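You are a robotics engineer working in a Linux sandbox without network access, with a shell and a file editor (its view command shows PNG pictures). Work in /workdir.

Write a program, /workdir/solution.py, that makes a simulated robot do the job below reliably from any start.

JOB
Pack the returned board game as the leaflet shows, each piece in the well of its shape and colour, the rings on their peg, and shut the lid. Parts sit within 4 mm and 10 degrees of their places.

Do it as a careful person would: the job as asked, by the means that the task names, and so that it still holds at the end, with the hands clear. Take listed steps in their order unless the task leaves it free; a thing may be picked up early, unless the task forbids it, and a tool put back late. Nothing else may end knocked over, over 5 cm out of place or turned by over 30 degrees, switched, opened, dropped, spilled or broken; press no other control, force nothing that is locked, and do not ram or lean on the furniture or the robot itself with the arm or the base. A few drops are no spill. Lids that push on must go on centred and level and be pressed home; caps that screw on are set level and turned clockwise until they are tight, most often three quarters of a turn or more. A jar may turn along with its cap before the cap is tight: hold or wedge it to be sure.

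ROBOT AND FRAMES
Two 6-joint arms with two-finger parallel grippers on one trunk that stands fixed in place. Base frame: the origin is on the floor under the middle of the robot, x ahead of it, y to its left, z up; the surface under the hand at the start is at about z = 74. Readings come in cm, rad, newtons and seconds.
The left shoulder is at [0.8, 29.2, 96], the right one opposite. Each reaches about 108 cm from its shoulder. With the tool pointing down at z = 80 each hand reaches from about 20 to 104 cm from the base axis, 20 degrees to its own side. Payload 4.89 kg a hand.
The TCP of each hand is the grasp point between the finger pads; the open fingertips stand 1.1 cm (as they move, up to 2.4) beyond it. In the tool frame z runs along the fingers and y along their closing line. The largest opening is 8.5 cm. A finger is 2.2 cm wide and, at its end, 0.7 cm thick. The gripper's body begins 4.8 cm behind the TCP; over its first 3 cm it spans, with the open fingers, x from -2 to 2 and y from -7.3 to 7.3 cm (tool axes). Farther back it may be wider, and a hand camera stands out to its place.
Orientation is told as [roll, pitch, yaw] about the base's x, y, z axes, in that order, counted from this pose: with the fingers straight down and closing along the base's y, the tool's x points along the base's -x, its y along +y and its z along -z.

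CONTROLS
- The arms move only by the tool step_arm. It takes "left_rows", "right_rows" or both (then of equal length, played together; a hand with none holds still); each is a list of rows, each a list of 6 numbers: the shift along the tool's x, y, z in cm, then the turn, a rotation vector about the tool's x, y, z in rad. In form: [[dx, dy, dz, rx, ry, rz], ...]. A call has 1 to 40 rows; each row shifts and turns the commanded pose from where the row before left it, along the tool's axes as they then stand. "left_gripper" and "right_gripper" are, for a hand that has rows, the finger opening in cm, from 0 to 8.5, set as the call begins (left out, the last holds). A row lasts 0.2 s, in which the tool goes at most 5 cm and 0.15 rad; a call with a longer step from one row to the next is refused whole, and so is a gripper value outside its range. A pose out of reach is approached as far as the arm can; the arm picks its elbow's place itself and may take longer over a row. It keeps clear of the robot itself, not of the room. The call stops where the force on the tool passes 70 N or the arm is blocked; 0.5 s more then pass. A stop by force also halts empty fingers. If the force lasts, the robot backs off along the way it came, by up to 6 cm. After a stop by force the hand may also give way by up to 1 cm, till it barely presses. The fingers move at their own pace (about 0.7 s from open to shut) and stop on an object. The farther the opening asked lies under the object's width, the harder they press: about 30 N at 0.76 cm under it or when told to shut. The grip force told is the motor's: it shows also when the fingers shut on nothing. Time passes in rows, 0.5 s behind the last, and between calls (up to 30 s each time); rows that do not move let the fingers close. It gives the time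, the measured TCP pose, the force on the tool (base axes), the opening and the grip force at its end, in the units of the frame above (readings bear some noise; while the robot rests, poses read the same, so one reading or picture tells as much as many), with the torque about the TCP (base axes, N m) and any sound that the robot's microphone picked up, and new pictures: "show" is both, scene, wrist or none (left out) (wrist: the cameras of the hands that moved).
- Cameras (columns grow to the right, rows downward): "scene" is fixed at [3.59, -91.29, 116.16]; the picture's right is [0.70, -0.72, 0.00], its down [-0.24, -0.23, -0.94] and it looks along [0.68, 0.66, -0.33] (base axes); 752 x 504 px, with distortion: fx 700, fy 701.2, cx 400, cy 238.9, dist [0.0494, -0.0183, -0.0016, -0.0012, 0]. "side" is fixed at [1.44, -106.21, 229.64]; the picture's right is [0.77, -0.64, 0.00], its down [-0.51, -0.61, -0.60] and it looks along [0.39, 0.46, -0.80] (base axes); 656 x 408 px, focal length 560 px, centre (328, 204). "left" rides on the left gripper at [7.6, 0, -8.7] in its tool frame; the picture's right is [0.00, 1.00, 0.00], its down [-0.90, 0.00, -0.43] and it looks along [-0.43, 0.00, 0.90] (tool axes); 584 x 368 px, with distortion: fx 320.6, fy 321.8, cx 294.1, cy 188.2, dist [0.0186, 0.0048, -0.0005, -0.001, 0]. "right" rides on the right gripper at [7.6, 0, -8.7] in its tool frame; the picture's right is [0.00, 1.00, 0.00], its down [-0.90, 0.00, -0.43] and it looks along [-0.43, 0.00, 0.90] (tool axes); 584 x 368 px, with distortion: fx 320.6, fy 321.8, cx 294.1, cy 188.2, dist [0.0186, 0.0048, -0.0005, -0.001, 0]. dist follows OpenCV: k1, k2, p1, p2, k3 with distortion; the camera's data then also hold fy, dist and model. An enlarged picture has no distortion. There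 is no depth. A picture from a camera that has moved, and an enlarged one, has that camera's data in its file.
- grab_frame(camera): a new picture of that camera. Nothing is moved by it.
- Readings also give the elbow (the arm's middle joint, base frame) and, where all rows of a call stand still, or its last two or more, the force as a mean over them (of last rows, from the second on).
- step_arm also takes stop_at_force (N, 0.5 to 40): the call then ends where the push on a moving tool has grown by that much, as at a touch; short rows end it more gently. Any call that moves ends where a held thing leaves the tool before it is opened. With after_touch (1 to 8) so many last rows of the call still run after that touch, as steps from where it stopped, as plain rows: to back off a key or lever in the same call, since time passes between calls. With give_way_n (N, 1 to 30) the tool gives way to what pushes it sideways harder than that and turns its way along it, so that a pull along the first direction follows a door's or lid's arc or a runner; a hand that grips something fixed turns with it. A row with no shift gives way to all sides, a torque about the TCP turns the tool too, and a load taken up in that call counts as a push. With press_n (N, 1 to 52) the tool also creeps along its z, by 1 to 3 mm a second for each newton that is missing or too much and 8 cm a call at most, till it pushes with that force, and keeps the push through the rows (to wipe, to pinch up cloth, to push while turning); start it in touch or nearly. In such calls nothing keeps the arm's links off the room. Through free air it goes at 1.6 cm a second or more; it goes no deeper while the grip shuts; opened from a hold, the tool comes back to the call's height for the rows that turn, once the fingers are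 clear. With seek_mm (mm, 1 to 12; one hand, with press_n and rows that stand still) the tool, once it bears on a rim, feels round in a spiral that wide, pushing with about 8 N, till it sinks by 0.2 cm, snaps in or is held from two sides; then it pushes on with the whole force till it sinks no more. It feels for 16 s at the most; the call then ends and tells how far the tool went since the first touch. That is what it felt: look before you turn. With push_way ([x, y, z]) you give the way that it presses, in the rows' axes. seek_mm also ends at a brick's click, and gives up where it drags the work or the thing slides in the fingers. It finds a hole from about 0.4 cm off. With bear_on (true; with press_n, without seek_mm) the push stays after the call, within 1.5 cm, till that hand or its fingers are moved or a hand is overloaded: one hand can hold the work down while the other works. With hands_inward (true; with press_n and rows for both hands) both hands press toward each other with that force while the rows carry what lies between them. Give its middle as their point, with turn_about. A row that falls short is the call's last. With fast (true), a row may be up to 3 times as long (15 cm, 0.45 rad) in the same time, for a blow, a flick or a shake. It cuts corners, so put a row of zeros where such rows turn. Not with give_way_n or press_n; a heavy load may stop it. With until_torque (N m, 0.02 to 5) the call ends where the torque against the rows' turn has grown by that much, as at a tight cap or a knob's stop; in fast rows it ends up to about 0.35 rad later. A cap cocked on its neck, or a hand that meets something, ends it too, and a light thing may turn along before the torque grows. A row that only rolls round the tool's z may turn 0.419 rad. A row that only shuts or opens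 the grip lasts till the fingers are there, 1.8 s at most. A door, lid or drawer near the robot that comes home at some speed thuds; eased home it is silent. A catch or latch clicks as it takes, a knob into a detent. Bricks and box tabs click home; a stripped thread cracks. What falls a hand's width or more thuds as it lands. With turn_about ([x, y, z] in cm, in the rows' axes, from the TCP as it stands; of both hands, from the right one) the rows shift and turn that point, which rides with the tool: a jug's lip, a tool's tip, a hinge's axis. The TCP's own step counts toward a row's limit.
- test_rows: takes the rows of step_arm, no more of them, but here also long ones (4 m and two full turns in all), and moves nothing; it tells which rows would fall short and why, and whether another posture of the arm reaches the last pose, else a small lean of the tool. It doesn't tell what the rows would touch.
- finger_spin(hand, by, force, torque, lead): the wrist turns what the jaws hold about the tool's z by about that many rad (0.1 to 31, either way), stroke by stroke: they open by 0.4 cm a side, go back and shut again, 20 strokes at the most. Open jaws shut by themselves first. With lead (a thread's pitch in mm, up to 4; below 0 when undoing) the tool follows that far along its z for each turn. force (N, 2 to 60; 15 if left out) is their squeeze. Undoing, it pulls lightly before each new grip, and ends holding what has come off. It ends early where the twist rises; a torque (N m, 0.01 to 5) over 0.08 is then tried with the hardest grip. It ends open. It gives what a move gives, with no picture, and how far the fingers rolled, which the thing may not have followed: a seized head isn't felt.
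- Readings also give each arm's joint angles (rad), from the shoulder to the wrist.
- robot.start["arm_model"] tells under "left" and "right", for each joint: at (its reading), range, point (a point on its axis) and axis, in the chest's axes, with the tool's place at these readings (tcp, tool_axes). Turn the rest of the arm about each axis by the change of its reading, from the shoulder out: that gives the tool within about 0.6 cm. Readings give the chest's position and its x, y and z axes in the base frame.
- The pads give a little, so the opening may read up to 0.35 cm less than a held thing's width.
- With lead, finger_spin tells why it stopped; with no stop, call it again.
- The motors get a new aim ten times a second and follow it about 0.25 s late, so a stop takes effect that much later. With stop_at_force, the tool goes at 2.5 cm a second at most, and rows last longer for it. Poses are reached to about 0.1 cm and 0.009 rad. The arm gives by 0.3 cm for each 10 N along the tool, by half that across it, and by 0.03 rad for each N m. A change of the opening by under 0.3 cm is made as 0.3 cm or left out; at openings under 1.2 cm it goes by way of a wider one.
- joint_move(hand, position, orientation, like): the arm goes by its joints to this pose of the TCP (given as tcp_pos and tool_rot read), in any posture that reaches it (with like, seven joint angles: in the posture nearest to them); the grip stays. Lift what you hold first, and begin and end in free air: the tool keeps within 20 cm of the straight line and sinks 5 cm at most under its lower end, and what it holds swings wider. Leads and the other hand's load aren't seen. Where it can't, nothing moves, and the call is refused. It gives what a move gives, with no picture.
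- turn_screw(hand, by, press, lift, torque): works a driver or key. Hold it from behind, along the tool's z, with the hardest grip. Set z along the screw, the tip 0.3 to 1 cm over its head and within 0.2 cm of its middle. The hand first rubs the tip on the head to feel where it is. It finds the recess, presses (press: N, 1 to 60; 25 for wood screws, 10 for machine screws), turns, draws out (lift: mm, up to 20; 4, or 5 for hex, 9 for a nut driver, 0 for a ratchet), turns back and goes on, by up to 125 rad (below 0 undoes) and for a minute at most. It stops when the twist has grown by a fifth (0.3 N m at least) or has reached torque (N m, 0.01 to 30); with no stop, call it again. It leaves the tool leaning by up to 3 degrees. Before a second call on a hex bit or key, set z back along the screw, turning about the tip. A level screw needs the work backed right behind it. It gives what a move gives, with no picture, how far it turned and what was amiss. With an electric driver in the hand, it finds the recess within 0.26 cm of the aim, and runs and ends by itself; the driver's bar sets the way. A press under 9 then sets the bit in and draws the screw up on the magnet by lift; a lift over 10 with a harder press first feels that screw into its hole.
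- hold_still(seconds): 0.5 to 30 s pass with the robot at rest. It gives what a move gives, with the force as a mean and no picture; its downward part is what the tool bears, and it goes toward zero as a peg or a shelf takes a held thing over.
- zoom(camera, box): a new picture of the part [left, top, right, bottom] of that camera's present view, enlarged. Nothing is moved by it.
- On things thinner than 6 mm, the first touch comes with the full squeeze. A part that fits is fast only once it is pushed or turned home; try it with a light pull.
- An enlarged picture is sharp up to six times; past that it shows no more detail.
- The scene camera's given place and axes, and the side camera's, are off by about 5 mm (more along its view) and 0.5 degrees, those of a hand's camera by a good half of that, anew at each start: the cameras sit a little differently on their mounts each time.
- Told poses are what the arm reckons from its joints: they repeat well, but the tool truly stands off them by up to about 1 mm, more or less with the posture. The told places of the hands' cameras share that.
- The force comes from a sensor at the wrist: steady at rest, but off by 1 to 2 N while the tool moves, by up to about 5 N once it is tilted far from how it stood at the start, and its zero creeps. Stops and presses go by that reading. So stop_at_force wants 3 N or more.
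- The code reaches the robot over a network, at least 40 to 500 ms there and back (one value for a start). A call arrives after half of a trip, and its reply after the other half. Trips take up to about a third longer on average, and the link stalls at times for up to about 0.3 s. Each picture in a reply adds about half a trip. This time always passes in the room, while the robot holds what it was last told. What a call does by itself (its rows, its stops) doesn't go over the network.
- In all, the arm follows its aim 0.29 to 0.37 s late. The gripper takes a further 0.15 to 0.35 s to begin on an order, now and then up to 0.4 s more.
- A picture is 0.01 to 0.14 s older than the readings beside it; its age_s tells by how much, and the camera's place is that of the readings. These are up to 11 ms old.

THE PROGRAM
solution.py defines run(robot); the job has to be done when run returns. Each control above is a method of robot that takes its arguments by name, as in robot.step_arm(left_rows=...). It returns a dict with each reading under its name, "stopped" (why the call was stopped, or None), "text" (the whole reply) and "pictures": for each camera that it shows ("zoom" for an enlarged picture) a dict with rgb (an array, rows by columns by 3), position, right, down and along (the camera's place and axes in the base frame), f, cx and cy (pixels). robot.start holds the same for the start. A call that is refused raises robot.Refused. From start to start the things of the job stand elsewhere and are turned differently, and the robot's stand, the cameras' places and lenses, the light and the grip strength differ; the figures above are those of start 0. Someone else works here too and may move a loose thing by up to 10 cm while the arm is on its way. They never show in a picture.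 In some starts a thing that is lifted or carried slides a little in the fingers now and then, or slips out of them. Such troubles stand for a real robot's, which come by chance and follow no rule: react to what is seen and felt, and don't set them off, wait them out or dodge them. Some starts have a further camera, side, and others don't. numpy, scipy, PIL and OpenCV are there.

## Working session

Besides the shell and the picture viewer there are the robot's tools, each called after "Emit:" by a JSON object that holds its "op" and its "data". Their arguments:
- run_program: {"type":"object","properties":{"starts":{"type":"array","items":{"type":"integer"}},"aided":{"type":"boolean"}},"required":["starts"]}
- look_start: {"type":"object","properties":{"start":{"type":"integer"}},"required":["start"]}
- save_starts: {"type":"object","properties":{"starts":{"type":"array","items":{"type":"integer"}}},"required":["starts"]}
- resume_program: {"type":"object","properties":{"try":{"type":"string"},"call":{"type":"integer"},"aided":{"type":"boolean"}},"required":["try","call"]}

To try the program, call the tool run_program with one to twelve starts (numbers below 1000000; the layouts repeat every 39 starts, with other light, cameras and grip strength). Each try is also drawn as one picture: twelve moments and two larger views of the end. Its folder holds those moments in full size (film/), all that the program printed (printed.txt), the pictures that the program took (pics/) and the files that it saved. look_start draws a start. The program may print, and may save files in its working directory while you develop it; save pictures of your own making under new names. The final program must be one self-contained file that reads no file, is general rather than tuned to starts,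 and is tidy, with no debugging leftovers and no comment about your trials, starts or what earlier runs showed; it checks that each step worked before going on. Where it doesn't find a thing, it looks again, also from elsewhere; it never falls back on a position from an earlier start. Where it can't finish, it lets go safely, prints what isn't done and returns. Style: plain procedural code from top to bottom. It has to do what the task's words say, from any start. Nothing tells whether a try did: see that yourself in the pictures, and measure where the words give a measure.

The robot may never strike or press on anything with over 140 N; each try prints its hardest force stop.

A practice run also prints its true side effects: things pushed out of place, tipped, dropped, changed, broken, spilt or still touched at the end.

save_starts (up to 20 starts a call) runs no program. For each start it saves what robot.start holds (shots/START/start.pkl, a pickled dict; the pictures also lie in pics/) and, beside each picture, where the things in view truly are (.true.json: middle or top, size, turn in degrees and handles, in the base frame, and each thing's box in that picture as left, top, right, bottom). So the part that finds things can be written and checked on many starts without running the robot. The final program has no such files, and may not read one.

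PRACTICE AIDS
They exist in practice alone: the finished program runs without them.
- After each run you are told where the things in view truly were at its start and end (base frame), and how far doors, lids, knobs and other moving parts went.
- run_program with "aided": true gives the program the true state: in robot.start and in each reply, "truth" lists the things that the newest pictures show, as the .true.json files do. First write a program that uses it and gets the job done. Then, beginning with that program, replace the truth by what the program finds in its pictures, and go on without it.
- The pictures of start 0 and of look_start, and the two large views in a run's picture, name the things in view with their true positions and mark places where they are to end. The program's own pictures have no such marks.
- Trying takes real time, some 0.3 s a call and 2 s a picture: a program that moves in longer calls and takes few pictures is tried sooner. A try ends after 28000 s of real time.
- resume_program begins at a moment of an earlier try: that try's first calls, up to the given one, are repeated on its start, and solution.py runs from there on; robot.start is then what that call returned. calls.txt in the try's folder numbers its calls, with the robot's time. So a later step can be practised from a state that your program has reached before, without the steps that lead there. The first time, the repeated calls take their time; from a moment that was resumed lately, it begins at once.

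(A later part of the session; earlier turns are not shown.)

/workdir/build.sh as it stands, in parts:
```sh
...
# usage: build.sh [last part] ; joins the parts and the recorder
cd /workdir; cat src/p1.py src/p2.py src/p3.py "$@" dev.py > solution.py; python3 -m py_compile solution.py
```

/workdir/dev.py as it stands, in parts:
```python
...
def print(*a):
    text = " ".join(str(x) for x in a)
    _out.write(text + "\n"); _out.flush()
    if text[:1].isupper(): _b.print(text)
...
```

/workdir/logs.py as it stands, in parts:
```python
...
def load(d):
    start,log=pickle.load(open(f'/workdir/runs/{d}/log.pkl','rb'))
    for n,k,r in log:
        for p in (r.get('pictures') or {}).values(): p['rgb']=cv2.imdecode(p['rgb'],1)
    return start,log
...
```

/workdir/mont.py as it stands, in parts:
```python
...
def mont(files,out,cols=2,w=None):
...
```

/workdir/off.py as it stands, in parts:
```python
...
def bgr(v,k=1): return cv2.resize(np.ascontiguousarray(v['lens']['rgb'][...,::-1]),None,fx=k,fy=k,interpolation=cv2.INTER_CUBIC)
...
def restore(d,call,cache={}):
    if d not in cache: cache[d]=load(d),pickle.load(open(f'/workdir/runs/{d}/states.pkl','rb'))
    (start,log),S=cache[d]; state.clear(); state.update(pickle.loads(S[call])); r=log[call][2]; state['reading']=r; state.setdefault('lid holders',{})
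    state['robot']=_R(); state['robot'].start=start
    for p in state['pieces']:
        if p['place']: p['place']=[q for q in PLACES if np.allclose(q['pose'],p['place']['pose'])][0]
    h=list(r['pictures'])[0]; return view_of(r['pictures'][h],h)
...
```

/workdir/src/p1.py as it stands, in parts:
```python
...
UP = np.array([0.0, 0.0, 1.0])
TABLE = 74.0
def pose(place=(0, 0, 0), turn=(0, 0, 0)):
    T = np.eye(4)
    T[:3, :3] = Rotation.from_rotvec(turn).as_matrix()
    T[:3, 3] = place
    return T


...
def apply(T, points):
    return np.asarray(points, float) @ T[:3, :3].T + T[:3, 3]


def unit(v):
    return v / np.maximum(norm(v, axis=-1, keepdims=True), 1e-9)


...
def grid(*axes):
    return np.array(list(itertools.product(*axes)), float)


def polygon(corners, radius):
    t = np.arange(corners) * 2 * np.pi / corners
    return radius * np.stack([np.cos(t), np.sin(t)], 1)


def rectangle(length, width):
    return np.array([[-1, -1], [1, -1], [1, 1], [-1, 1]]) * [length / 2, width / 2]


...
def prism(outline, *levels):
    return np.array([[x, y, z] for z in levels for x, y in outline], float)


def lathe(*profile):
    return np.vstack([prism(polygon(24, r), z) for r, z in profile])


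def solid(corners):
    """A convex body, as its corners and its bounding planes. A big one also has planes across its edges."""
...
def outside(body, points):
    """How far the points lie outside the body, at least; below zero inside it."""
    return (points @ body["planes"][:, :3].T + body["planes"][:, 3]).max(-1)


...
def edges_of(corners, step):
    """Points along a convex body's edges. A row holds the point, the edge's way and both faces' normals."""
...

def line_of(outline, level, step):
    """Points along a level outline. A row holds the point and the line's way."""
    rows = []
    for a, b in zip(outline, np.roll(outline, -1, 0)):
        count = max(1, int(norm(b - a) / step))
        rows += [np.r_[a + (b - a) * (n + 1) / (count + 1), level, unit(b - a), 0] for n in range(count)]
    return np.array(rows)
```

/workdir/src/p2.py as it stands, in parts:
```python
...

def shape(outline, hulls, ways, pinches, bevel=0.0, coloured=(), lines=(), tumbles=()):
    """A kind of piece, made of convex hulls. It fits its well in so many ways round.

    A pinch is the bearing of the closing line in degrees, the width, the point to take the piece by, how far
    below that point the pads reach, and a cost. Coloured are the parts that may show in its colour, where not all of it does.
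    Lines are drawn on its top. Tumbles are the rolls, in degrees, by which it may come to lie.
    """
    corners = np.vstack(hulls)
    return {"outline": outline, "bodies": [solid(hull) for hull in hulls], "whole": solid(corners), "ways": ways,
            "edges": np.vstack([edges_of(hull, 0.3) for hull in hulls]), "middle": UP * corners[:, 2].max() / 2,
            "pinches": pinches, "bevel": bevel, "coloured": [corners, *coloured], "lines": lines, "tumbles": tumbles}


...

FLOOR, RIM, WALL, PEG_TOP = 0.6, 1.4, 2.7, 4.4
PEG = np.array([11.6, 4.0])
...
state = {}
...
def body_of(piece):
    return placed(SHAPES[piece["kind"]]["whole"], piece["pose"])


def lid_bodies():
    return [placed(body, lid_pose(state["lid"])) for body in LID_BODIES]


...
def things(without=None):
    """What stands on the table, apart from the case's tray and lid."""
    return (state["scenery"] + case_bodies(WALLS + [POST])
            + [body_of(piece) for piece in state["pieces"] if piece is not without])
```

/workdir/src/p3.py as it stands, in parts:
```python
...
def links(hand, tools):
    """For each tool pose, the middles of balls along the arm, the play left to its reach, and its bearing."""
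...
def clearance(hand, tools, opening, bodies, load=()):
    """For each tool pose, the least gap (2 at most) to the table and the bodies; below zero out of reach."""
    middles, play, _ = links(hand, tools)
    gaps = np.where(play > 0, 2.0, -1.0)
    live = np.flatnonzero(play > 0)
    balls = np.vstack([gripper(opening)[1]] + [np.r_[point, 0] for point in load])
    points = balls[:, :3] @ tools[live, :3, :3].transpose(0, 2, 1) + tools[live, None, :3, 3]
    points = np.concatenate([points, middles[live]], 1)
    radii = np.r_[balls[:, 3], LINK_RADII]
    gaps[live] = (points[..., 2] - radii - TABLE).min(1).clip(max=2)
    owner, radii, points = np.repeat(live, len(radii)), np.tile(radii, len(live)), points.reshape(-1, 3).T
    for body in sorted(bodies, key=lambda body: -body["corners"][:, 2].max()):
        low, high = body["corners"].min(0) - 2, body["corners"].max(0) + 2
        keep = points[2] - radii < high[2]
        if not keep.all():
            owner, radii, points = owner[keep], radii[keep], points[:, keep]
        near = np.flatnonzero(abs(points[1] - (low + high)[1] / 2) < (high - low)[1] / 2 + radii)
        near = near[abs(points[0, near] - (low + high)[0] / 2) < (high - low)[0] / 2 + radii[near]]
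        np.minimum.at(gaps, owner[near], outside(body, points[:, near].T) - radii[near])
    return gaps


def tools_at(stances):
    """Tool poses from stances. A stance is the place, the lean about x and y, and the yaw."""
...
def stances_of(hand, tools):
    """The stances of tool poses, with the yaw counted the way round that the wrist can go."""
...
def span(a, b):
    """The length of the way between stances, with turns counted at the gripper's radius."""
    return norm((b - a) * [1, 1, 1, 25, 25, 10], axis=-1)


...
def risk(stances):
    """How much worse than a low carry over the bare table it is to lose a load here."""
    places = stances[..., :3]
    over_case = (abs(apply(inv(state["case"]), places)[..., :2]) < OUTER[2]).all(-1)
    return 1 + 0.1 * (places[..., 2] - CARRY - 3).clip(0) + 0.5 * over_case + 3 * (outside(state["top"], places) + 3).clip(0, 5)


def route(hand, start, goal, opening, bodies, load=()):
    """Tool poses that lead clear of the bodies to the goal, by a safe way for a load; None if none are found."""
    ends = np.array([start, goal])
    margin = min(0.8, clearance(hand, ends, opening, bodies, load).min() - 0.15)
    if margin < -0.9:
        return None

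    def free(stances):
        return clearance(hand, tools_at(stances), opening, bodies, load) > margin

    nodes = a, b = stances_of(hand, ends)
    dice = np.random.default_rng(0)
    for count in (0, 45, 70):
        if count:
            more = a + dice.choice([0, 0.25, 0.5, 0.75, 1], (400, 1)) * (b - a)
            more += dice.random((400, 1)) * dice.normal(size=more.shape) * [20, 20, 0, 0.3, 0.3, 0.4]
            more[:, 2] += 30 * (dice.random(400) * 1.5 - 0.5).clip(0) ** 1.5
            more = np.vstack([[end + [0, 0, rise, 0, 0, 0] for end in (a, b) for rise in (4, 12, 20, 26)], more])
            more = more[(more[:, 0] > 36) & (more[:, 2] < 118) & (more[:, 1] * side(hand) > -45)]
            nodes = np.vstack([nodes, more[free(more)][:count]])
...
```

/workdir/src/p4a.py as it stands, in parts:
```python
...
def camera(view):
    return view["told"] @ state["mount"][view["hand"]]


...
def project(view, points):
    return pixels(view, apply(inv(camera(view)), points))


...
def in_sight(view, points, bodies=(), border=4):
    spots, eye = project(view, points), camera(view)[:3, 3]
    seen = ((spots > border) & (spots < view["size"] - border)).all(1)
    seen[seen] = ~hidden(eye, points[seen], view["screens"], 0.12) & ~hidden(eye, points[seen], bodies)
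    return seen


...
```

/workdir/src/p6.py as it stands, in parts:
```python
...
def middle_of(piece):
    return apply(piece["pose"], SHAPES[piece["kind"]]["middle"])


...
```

```bash
cd /workdir && cat off.py see.py calls.py odd.py why.py resume.sh c9.py; ls runs
```

```text
import sys,glob,time
from logs import *
from mont import mont
from truth import truth
for f in sorted(glob.glob('/workdir/src/p*.py')): exec(compile(open(f).read(),f,'exec'))
np.set_printoptions(precision=2,suppress=True,linewidth=200)
KIND={'die':'die','pack':'card pack','boat':'boat','timer':'sand timer','ring':'ring','tile':'island'}
def true_pieces(s):
    out=[]
    for t in truth(s%39):
        w=t['name'].split(); T=pose([*t['centre'][:2],74],[0,0,np.radians(t['yaw'])])
        if w[-1]=='case': case=T; continue
        k=KIND[w[-1]]; out.append(dict(kind=k,colour={'ring':'orange','island':'green','sand timer':'black'}.get(k,w[0]),pose=T))
    return case,out
def survey_views(d):
    state.update(mount={h:np.eye(4) for h in HANDS},scenery=[],pieces=[]); state['lid holders']={}; V=[]
    for c,p,r in pics(d):
        state['reading']=r; V.append(view_of(p,c))
    state['tint']={h:table_tint([v for v in V if v['hand']==h]) for h in HANDS}
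    return V
S12=[1, 2, 6, 7, 9, 11, 17, 23, 30, 33, 34, 38]
def draw_body(im,v,b,col=(255,0,255),k=1):
    h=cv2.convexHull(np.float32(project(v,b['corners']))); cv2.polylines(im,[np.int32(((h+.5)*k-.5)*16)],True,col,1,cv2.LINE_AA,4)
def draw_pts(im,v,Q,col=(0,0,255),k=1):
    for q in project(v,Q): cv2.circle(im,tuple(np.int32(((q+.5)*k-.5)*16)),14,col,-1,cv2.LINE_AA,4)
def bgr(v,k=1): return cv2.resize(np.ascontiguousarray(v['lens']['rgb'][...,::-1]),None,fx=k,fy=k,interpolation=cv2.INTER_CUBIC)
class _R: pass
def restore(d,call,cache={}):
    if d not in cache: cache[d]=load(d),pickle.load(open(f'/workdir/runs/{d}/states.pkl','rb'))
    (start,log),S=cache[d]; state.clear(); state.update(pickle.loads(S[call])); r=log[call][2]; state['reading']=r; state.setdefault('lid holders',{})
    state['robot']=_R(); state['robot'].start=start
    for p in state['pieces']:
        if p['place']: p['place']=[q for q in PLACES if np.allclose(q['pose'],p['place']['pose'])][0]
    h=list(r['pictures'])[0]; return view_of(r['pictures'][h],h)
def drawn(v,k=2,case=True):
    im=bgr(v,k)
    if case and 'case' in state:
        m=case_marks(v,state['case'])
        if len(m): draw_pts(im,v,apply(state['case'],m[:,:3]),(0,255,255),k)
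    for p in state['pieces']:
        m=piece_marks(p['kind'],[])(v,p['pose'])
        if len(m): draw_pts(im,v,apply(p['pose'],m[:,:3]),(255,0,255),k)
    return im
exec(open('off.py').read())
d=sys.argv[1]; ims=[]
for c in sys.argv[2:]:
    v=restore(d,int(c)); im=drawn(v) ; cv2.putText(im,c,(5,25),0,1,(0,0,255),2); ims.append(im)
mont(ims,'v/a.png',2 if len(ims)<5 else 3,(700 if len(ims)<5 else 520) if len(ims)>1 else None)
import sys
from logs import *
s,l=load(sys.argv[1])
for i in range(int(sys.argv[2]),min(len(l),int(sys.argv[3]))):
    n,k,r=l[i]; h='left' if 'left_rows' in k else 'right'
    print(i,r.get('time_s'),h,len(k.get(h+'_rows',[])),r[h+'_tcp_pos'],r[h+'_tool_rot'],'F',r[h+'_wrist_force'],r[h+'_opening'],r[h+'_gripper_force'],str(r['stopped'])[:70],[x for x in r['text'].split('\n') if 'heard' in x])
import sys,re
for d in sys.argv[1:]:
    print('==',d); head='';pic='';n=0
    for l in open(f'runs/{d}/dev.txt'):
        l=l.rstrip().replace('np.float64','').replace('stopped in row','r').replace('array','')
        m=re.match(r'  \[picture at call (\d+)',l)
        if m: pic=m[1]; continue
        if re.match(r'(white|purple|teal|red|blue|green|yellow|black|orange) ',l): head=l; continue
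        w=l.replace('[',' ').replace(']',' ').split()
        if not w or w[0].startswith(('left_','right_')): continue
        try:
            if w[0]=='case' and float(w[2])>0.6 and max(abs(float(w[3])),abs(float(w[4])))<0.25: continue
            if w[0]=='load' and float(w[1])>0.6 and max(abs(float(x)) for x in w[3:6])<0.2: continue
            if w[0]=='take' and float(w[4])>0.5 and float(w[5])<1: continue
            if w[0]=='down' and abs(float(w[-1]))<0.3: continue
            if w[0]=='seated' and float(w[1])>0.6 and max(abs(float(w[2])),abs(float(w[3])))<0.22: continue
            if w[0]=='calibrated' and float(w[3])>0.85: continue
        except Exception: pass
        if l==globals().get('prev'): continue
        prev=l
        if head: print(head); head=''
        print(f' {pic:>4}',l.strip()[:120]); n+=1
        if n>int(__import__('os').environ.get('N',40)): break
exec(open('off.py').read())
d=sys.argv[1]; S=pickle.load(open(f'runs/{d}/states.pkl','rb')); c=max(S) if len(sys.argv)<3 else int(sys.argv[2])
v=restore(d,c)
if len(sys.argv)<3: state['reading']=restore.__defaults__[0][d][0][1][-1][2]
for h in HANDS:
    T=tool(h)[None]; o=opening_of(h); L=state['load'][h]; load=apply(inv(T[0]),body_of(L)['corners']) if L else ()
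    print(h,T[0,:3,3],stances_of(h,T)[0,3:],'play %.1f'%links(h,T)[1][0],{n:round(clearance(h,T,o,b,load)[0],2) for n,b in dict(table=[],lid=lid_bodies(),scen=state['scenery'],things=things(L),tray=case_bodies(TRAY),mate=arm_bodies(other(h),tool(other(h)),8.5),home=arm_bodies(other(h),home(other(h)),8.5)).items()}.__repr__().replace('np.float64',''),state['reading'][h+'_joint angles'])
#!/bin/bash
# usage: resume.sh RUN PICTURECALL 'python body'
cd /workdir
cat > /tmp/t_res.py <<F
def run(robot):
    import pickle
    state.update(pickle.loads(pickle.load(open("/workdir/runs/$1/states.pkl", "rb"))[$2]))
    state.update(robot=robot, reading=robot.start); state.setdefault("lid holders", {})
    for p in state["pieces"]:
        if p["place"]: p["place"] = [q for q in PLACES if np.allclose(q["pose"], p["place"]["pose"])][0]
    lenses = pickle.load(open("/workdir/runs/$1/log.pkl", "rb"))[0]["pictures"]
    robot.start["pictures"] = lenses
$(echo "$3" | sed 's/^/    /')
F
./build.sh src/p4*.py src/p[5-9].py /tmp/t_res.py
exec(open('off.py').read())
def well_ok(place):
    p=dict(kind=place['kind'],pose=seats(place)[0]); G=grasps(p); best=np.inf
    for h in HANDS:
        tools=p['pose']@np.array([g for g,_,_ in G]); op=np.array([w+SNUG for _,w,_ in G]).round(1)
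        c=stroke_costs(h,tools,op,np.tile(UP*5.7,(len(G),1)),obstacles(h))+[c for _,_,c in G]; best=min(best,c.min())
    return best
if __name__=='__main__':
  for s in map(int,sys.argv[1:]):
    state['case'],P=true_pieces(s); state.update({'lid':np.radians(115),'open':np.radians(115),'lid holders':{},'scenery':[],'pieces':[]}); state['reading']=pickle.load(open(f'shots/{s}/start.pkl','rb'))
    bad=[]
    for n,pl in enumerate(PLACES):
        c=well_ok(pl)
        if c>6: bad.append((n,round(c,1)))
        state['pieces'].append(dict(kind=pl['kind'],pose=seats(pl)[0]))
    state['pieces']=P; H=lid_holds(); far=[]
    for p in P:
        if not picks(p):
            n=max([len(supposing({'lid':0.25,'lid holders':{h:cage(x,0.25)}},lambda:picks(p))) for h,x in {(h,x[0],x[4]):(h,x) for h,x in H[::-1]}.values()]+[0])
            far.append((p['kind'],p['pose'][:2,3].round().tolist(),n))
    print(s,state['case'][:2,3],round(np.degrees(yaw_of(state['case']))),len(H),bad,far,flush=True)
003_start0
004_start0
005_start0
006_start0
007_start0
008_start1
008_start11
008_start17
008_start2
008_start23
008_start30
008_start33
008_start34
008_start38
008_start6
008_start7
008_start9
009_start0
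010_start0
011_start0
012_start0
013_start1
013_start10
013_start2
013_start5
013_start7
013_start8
```

View /workdir/start0/pics/000_side.png

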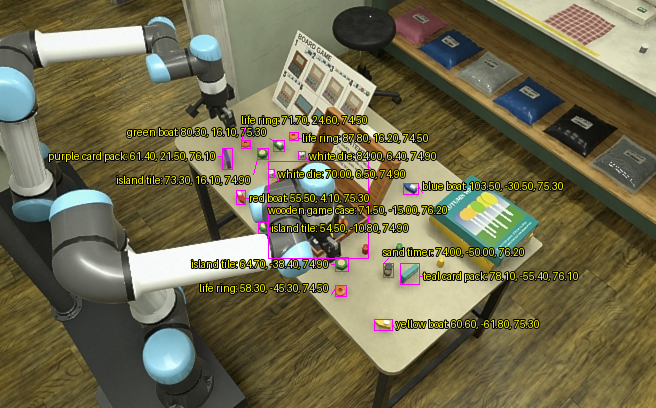

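```bash
cd /workdir && export OMP_NUM_THREADS=1 && python3 see.py 013_start8 316 318 && N=25 python3 odd.py 009_start0 013_start10 && cat logs.py truth.py mont.py && ls runs/013_start10
```

```text
== 009_start0
   35 19 pieces
white die 123.5
   37 grip None 1.88 17.7
   43 case 0.8 [ 0.01 -0.06]
   46 case 0.82 [-0.04  0.04]
   46 down r 12 (right hand): the force on the tool changed by as much as was asked; the commanded pose now lies on the row's 
   51 case 0.8 [ 0.   -0.01]
white die 160.9
   53 grip None 1.88 17.6
   53 The white die slipped out of the fingers.
   53 at [83.8  6.5 79.9] 177.7 r 7 (right hand): the held thing left the tool; the commanded pose is now the measured one
   62 search die [84.  6. 75.] 150 right
   64 grip None 1.88 17.9
   70 case 0.98 [0.04 0.03]
   73 down r 8 (right hand): the force on the tool changed by as much as was asked; the commanded pose now lies on the row's l
   78 down r 8 (right hand): the force on the tool changed by as much as was asked; the commanded pose now lies on the row's l
   83 down r 9 (right hand): the force on the tool changed by as much as was asked; the commanded pose now lies on the row's l
   88 down r 8 (right hand): the force on the tool changed by as much as was asked; the commanded pose now lies on the row's l
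   88 stuck
purple card pack 246.9
   96 grip None 1.6 19.0
  102 case 0.87 [0.02 0.09]
  105 case 0.75 [-0.    0.04]
  105 down r 13 (left hand): the force on the tool changed by as much as was asked; the commanded pose now lies on the row's l
  110 case 0.88 [ 0.01 -0.01]
teal card pack 289.7
  113 grip None 1.6 19.4
  119 case 0.95 [-0.04 -0.1 ]
  122 case 0.91 [ 0.01 -0.01]
  122 down r 12 (right hand): the force on the tool changed by as much as was asked; the commanded pose now lies on the row's 
== 013_start10
   34 19 pieces
white die 160.4
   56 bad grip None 1.33 0.1
   63 take left [82.3 56. ] 0 0.0 0.0 0
   65 search die [86. 56. 75.] 150 left
teal card pack 259.2
  109 case 143 0.54 [0.07 0.03]
black sand timer 488.2
  192 load 0.59 0.7 [-0.11  0.04  0.21] [ 0.  0. -0.]
orange ring 521.0
  211 down r 12 [-0.04 -0.03  3.13]
  215 load 0.43 0.94 [0.43 0.07 0.02] [ 0.   -0.21 -0.  ]
  215 down r 10 [0.03 0.03 3.4 ]
  215 <call 218: r 2 (right hand): it sank and bears again, or is held from two sides; the com>
  215 seek time_s: 561.5
orange ring 566.2
  232 down r 9  [ 0.02 -0.01  2.51]
yellow beacon 863.5
  366 load 0.45 0.58 [ 0.15  0.05 -0.08] [ 0.    0.17 -0.  ]
  366 down r 8  [0.02 0.01 0.77]
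  370 load 0.46 0.74 [-0.21  0.05  0.07] [-0.   -0.17 -0.  ]
  375 lid right [ 1.   19.5   0.96 -0.35 -1.  ]
  380 case 129 0.14 [0.02 0.03]
  380 ajar ((0.16109163830996875), (0.6349608675449999)) False
  380 eased True
  380 gap 0.1573693986069742
  380 Took 963 s real, 391 calls
import pickle,cv2,numpy as np
def load(d):
    start,log=pickle.load(open(f'/workdir/runs/{d}/log.pkl','rb'))
    for n,k,r in log:
        for p in (r.get('pictures') or {}).values(): p['rgb']=cv2.imdecode(p['rgb'],1)
    return start,log
def pics(d):
    s,l=load(d); return [(c,p,r) for n,k,r in l for c,p in (r.get('pictures') or {}).items()]
import json,glob,numpy as np
def truth(s):
    T={}
    for f in glob.glob(f'/workdir/shots/{s}/pics/*.true.json'):
        for t in json.load(open(f))['things']:
            T[(t['name'],tuple(t['centre']))]=t
    return list(T.values())
if __name__=='__main__':
  mind=[]
  for s in range(39):
    T=truth(s); c=[t for t in T if 'case' in t['name']][0]; a=np.radians(c['yaw']); R=np.array([[np.cos(a),np.sin(a)],[-np.sin(a),np.cos(a)]])
    out=[]
    for t in T:
        if t is c: continue
        p=np.array(t['centre'][:2]); u,v=R@(p-c['centre'][:2]); d=min(np.hypot(*(p-[6,42])),np.hypot(*(p-[6,-42])))
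        if (abs(u)<21 and v>9) or d>92: out.append(f"{t['name'].split()[-1]} u{u:.0f} v{v:.1f} d{d:.0f}")
        mind.append((max(abs(u)-16.6,abs(v)-11.1),t['name']))
    print(s,c['yaw'],'; '.join(out))
  print(sorted(mind)[:5])
import sys, cv2, numpy as np
def mont(files,out,cols=2,w=None):
    ims=[cv2.imread(f) if isinstance(f,str) else f for f in files]
    if w is None: w=ims[0].shape[1]
    ims=[cv2.resize(i,(w,int(i.shape[0]*w/i.shape[1])),interpolation=cv2.INTER_CUBIC if w>i.shape[1] else cv2.INTER_AREA) for i in ims]
    h=max(i.shape[0] for i in ims)
    rows=(len(ims)+cols-1)//cols
    M=np.zeros((rows*h,cols*w,3),np.uint8)
    for k,i in enumerate(ims):
        M[(k//cols)*h:(k//cols)*h+i.shape[0],(k%cols)*w:(k%cols+1)*w]=i
    cv2.imwrite(out,M)
if __name__=='__main__':
    mont(sys.argv[4:],sys.argv[1],int(sys.argv[2]),int(sys.argv[3]))
calls.txt
dev.txt
film
film.png
log.pkl
pics
printed.txt
solution.py
states.pkl
```

View /workdir/v/a.png

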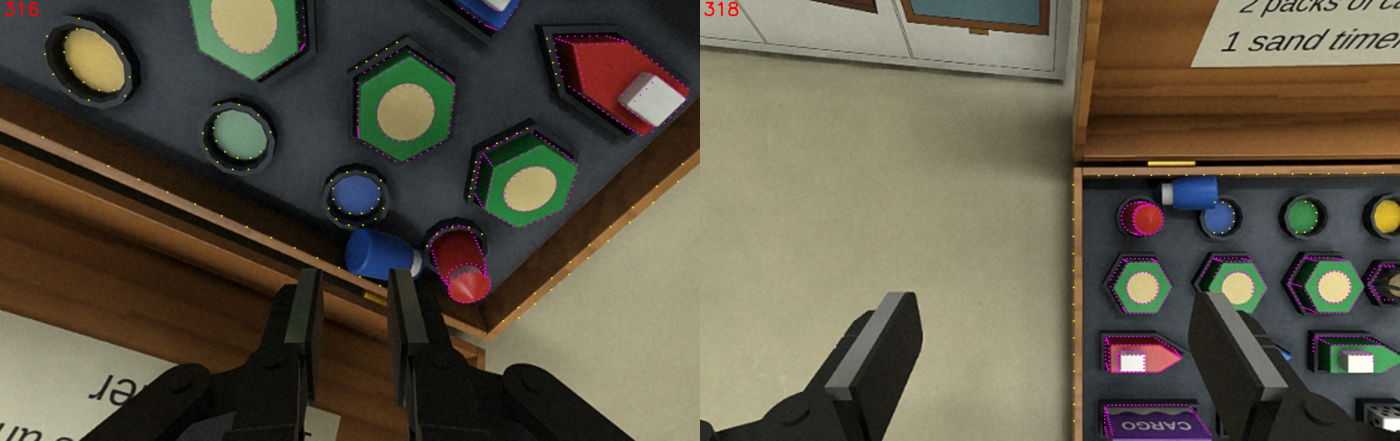

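```bash
cd /workdir && cat runs/013_start10/printed.txt | head -30; sed -n 1,60p runs/013_start10/dev.txt
```

```text
Took 963 s real, 391 calls
  [picture at call 4, t 13.3]
  [picture at call 6, t 19.7]
  [picture at call 8, t 24.2]
  [picture at call 10, t 26.8]
  [picture at call 13, t 37.3]
  [picture at call 15, t 43.7]
  [picture at call 17, t 48.2]
  [picture at call 19, t 50.8]
  [picture at call 22, t 65.2]
  [picture at call 24, t 71.8]
  [picture at call 26, t 78.4]
calibrated left 7 0.98 [ 0.14 -0.09  0.17]
  [picture at call 29, t 93.8]
  [picture at call 32, t 105.2]
  [picture at call 34, t 111.8]
calibrated right 7 0.95 [-0.06  0.05  0.06]
19 pieces
white die 111.8
  [picture at call 38, t 131.7]
   take left [72.1 35.7] 0.78 0.11 0.08 0
  [picture at call 44, t 146.4]
   load 0.91 0.91 [-0. -0.  0.] [ 0. -0. -0.]
   case 248 0.91 [ 0.01 -0.08]
  [picture at call 47, t 151.1]
   load 0.91 0.91 [-0.04 -0.    0.  ] [ 0. -0.  0.]
   case 143 0.81 [ 0.01 -0.01]
   down stopped in row 13 [ 0.01 -0.05 -0.01]
  [picture at call 52, t 160.4]
   case 239 0.88 [ 0.   -0.03]
   seated 0.83 [ 0.   -0.09]
white die 160.4
  [picture at call 54, t 168.2]
   take left [82.3 55.7] 0.63 0.3 0.4 0
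  [picture at call 56, t 171.7]
   take left [82.3 56. ] 0.76 0.04 0.02 0
   bad grip None 1.33 0.1
  [picture at call 63, t 184.5]
   take left [82.3 56. ] 0 0.0 0.0 0
  [picture at call 65, t 188.9]
   search die [86. 56. 75.] 150 left
  [picture at call 67, t 192.9]
   take left [88.4 54. ] 0.61 0.04 0.04 0
  [picture at call 73, t 209.7]
   load 0.89 0.89 [0.03 0.01 0.  ] [ 0. -0. -0.]
   case 174 0.95 [-0.03  0.  ]
  [picture at call 76, t 214.3]
   load 0.95 0.95 [-0.05  0.03  0.  ] [-0. -0.  0.]
   case 127 0.94 [ 0.03 -0.03]
   down stopped in row 14 [ 0.01 -0.03 -0.03]
  [picture at call 81, t 223.9]
   case 163 0.96 [0.01 0.05]
   seated 0.95 [ 0.02 -0.  ]
purple card pack 223.9
  [picture at call 83, t 230.5]
   take left [82.3 36.5] 0.86 0.1 0.01 0
  [picture at call 89, t 245.1]
   load 0.8 0.8 [ 0.    0.01 -0.  ] [ 0.   -0.    0.01]
   case 183 0.91 [ 0.03 -0.02]
  [picture at call 92, t 249.8]
   load 0.96 0.96 [0.05 0.05 0.01] [ 0.  0. -0.]
```

```bash
cd /workdir && export OMP_NUM_THREADS=1 && cat > crops.py <<'E'
exec(open('off.py').read())
best={}
for d in ['013_start10','013_start8']:
    S=pickle.load(open(f'runs/{d}/states.pkl','rb'))
    for c in sorted(S)[14:]:
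        v=restore(d,c)
        for p in state['pieces']:
            if 'grasp' in p: continue
            m=middle_of(p); e=camera(v)[:3,3]; r=unit(e-m)
            if not in_sight(v,body_of(p)['corners'],things(p)+lid_bodies(),8).all() and p['place'] is None: continue
            if not in_sight(v,body_of(p)['corners'],[],8).all(): continue
            sc=320/norm(e-m)*(1.3-r[2])
            key=(p['kind'],p['colour'] if p['kind']=='card pack' else '',p['place'] is None)
            if sc>best.get(key,(0,))[0]:
                q=project(v,m[None])[0]; R=int(4*320/norm(e-m))
                best[key]=(sc,cv2.getRectSubPix(bgr(v),(2*R,2*R),tuple(map(float,q))))
ims=[best[k][1] for k in sorted(best,key=lambda k:(k[2],k[0]))]
mont(ims,'v/a.png',6,230)
E
python3 crops.py
```

```text
(no output)
```

View /workdir/v/a.png

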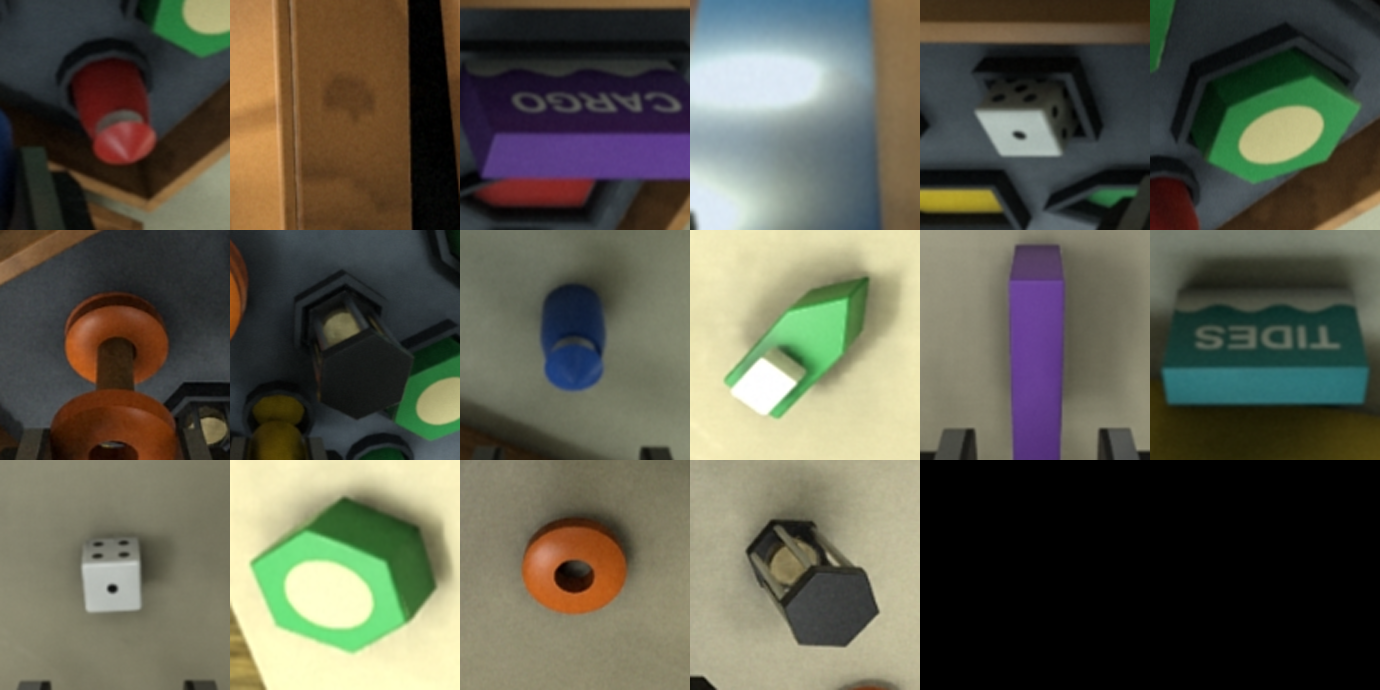

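```bash
cd /workdir && cp -r src src_v1 && python3 - <<'E'
import re
def sub(f,a,b,n=1):
    s=open(f).read(); assert s.count(a)>=1,(f,a); assert n==0 or s.count(a)==n,(f,a,s.count(a)); open(f,'w').write(s.replace(a,b))
def between(f,a,b,new):
    s=open(f).read(); i=s.index(a); j=s.index(b,i) if b else len(s); open(f,'w').write(s[:i]+new+s[j:])
# ---- p1
sub('src/p1.py','''    return np.array(list(itertools.product(*axes)), float)''','''    return np.stack(np.meshgrid(*axes, indexing="ij"), -1).reshape(-1, len(axes)).astype(float)''')
sub('src/p1.py','''def line_of(''','''def skin_of(corners, patch=0.15):
    """Points on a convex body's surface, one for each patch of this area. A row holds the point and the normal."""
    hull = ConvexHull(corners)
    a, b, c = triangles = hull.points[hull.simplices.T]
    faces = np.searchsorted(np.cumsum(norm(np.cross(b - a, c - a), axis=1) / 2), np.arange(patch / 2, hull.area, patch))
    shares = np.random.default_rng(0).dirichlet([1, 1, 1], len(faces)).T
    return np.c_[(triangles[:, faces] * shares[..., None]).sum(0), hull.equations[faces, :3]]


def line_of(''')
# ---- p2
between('src/p2.py','def shape(','FLOOR, RIM','''def shape(outline, hulls, group, pinches, endwise=(), bevel=0.0, coloured=(), bare=None, lines=(), tumbles=()):
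    """A kind of piece, made of convex hulls. It looks the same after each turn of its group.

    A pinch is the bearing of the closing line in degrees, the width, the point to take the piece by, how far
    below that point the pads reach, and a cost. Endwise are pinches from foot to top: a width and a point.
    Coloured are the parts that may show as one patch of its colour, and bare is the space in which it has none.
    Lines are drawn on its top. Tumbles are the rolls, in degrees, by which it may come to lie.
    """
    corners, bodies = np.vstack(hulls), [solid(hull) for hull in hulls]
    middle = UP * corners[:, 2].max() / 2
    turns = [pose(middle, turn) @ pose(-middle) for turn in Rotation.create_group(group).as_rotvec()]
    skin = np.vstack([skin_of(hull) for hull in hulls])
    skin = skin[np.min([outside(body, skin[:, :3] + 0.05 * skin[:, 3:]) for body in bodies], 0) > 0]
    return {"outline": outline, "bodies": bodies, "whole": solid(corners), "middle": middle, "turns": turns,
            "ways": sum(T[2, 2] > 0.9 for T in turns), "edges": np.vstack([edges_of(hull, 0.3) for hull in hulls]),
            "skin": skin, "bare": np.zeros(len(skin), bool) if bare is None else outside(solid(bare), skin[:, :3]) < 0,
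            "pinches": [(pose(turn=np.radians(bearing) * UP)[:3, 0], *more) for bearing, *more in pinches]
            + [(UP, width, point, 0.6, 3) for width, point in endwise],
            "bevel": bevel, "coloured": [corners, *coloured], "lines": lines, "tumbles": tumbles}


PACK, DIE, ISLAND, TIMER = rectangle(6.4, 1.6), rectangle(1.9, 1.9), polygon(6, 2.1), polygon(6, 1.4)
BOAT = np.array([[-2.6, -1], [0.9, -1], [2.6, 0], [0.9, 1], [-2.6, 1]])
CABIN = rectangle(1.7, 1.2) - [1.15, 0]
SHAPES = {
    "die": shape(DIE, [prism(DIE, 0, 1.9)], "O",
                 [(a, 2.59 if a % 90 else 1.9, (0, 0, 1.6), 0.62, 3 if a % 90 else 0) for a in range(0, 180, 45)],
                 bevel=0.12, coloured=[prism(DIE, 1.9)]),
    "card pack": shape(PACK, [prism(PACK, 0, 4.3)], "C2",
                       [(90, 1.6, (x, 0, 3.4), 1.1, abs(x) / 3) for x in (0, -1.8, 1.8)]
                       + [(0, 6.4, (0, 0, 3.4), 1.1, 1.5)], endwise=[(4.3, (x, 0, 2.15)) for x in (0, -1.8, 1.8)],
                       bevel=0.07, coloured=[prism(PACK, 2.5, 4.3)], bare=prism(rectangle(6.38, 2), 0.01, 1.2),
                       tumbles=[90]),
    "boat": shape(BOAT, [prism(BOAT, 0, 1.8), prism(CABIN, 1.8, 2.6)], "C1",
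                  [(90, 2.0, (-0.6, 0, 1.55), 0.6, 0), (0, 5.1, (0, 0, 1.55), 0.6, 3)],
                  endwise=[(1.8, (1.0, 0, 0.9)), (2.6, (-1.15, 0, 1.3))],
                  bevel=0.1, coloured=[prism(BOAT, 0, 1.8)], bare=prism(BOAT, 1.81, 3), tumbles=[90, -90, 180]),
    "sand timer": shape(TIMER, [prism(TIMER, 0, 0.5), prism(TIMER, 3.9, 4.4)], "D6",
                        [(a, 2.42, (0, 0, 3.9), 1.2, 0) for a in (30, 90, 150)], endwise=[(4.4, (0, 0, 2.2))],
                        bevel=0.05, coloured=[prism(TIMER, 4.2, 4.4)], bare=prism(TIMER, 0.49, 3.91), tumbles=[90]),
    "ring": shape(polygon(24, 1.75), [lathe((1.76, 0), (1.76, 0.6), (1.0, 1.0))], "C24",
                  [(a, 3.5, (0, 0, 0.55), 0.37, 0) for a in range(0, 180, 15)], endwise=[(1.0, (0, 0, 0.5))],
                  bare=prism(polygon(12, 0.68), -1, 2), lines=line_of(polygon(24, 0.68), 0.82, 1)),
    "island": shape(ISLAND, [prism(ISLAND, 0, 1.8)], "C6",
                    [(a, 3.64 if a % 60 else 4.17, (0, 0, 1.55), 0.6, 0 if a % 60 else 3) for a in range(0, 180, 30)],
                    endwise=[(1.8, (0, 0, 0.9))], bevel=0.1, bare=prism(polygon(12, 1.1), 1, 2),
                    lines=line_of(polygon(24, 1.1), 1.8, 1), tumbles=[90, 180]),
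    "beacon": shape(polygon(12, 1.2), [lathe((1.15, 0), (1.15, 1.95), (0.92, 2.85)), lathe((0.96, 3.45), (0.05, 4.2))],
                    "C24", [(a, 2.3, (0, 0, 1.7), 0.72, 0) for a in range(0, 180, 15)], endwise=[(4.2, (0, 0, 2.1))],
                    tumbles=[90]),
}

''')
# ---- p3
sub('src/p3.py','''    """For each tool pose, the least gap (2 at most) to the table and the bodies; below zero out of reach."""
    middles, play, _ = links(hand, tools)
    gaps = np.where(play > 0, 2.0, -1.0)
    live = np.flatnonzero(play > 0)''','''    """For each tool pose, the least gap (2 at most) to the table, to the bodies and to the end of the arm's reach."""
    middles, play, _ = links(hand, tools)
    gaps = play.clip(max=2)
    live = np.flatnonzero(play > -2)''')
sub('src/p3.py','''    gaps[live] = (points[..., 2] - radii - TABLE).min(1).clip(max=2)''','''    gaps[live] = gaps[live].clip(max=(points[..., 2] - radii - TABLE).min(1))''')
sub('src/p3.py','0.5 * over_case','2 * over_case')
between('src/p3.py','    margin = min(0.8','    dice = np','''    gaps = clearance(hand, ends, opening, bodies, load) - 0.15
    if gaps[1] < -0.6:
        return None

    def free(stances):
        eased = np.minimum(gaps[0] + 0.05 * (1 - 3 * min(gaps[0], 0)) * span(a, stances), gaps[1] + 0.05 * span(b, stances))
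        return clearance(hand, tools_at(stances), opening, bodies, load) > eased.clip(max=0.8)

    nodes = a, b = stances_of(hand, ends)
''')
E
python3 - <<'E'
exec(open('/workdir/off.py').read())
for k,f in SHAPES.items(): print(k,f['ways'],len(f['turns']),len(f['skin']),f['bare'].sum(), all(abs(np.sort(outside(f['whole'],apply(T,f['whole']['corners'])))).max()<0.02 for T in f['turns']))
E
```

```text
die 4 24 144 0 True
card pack 2 2 595 112 True
boat 1 1 301 44 True
sand timer 6 12 192 68 True
ring 24 24 178 21 True
island 6 6 304 23 True
beacon 24 24 223 0 True
```

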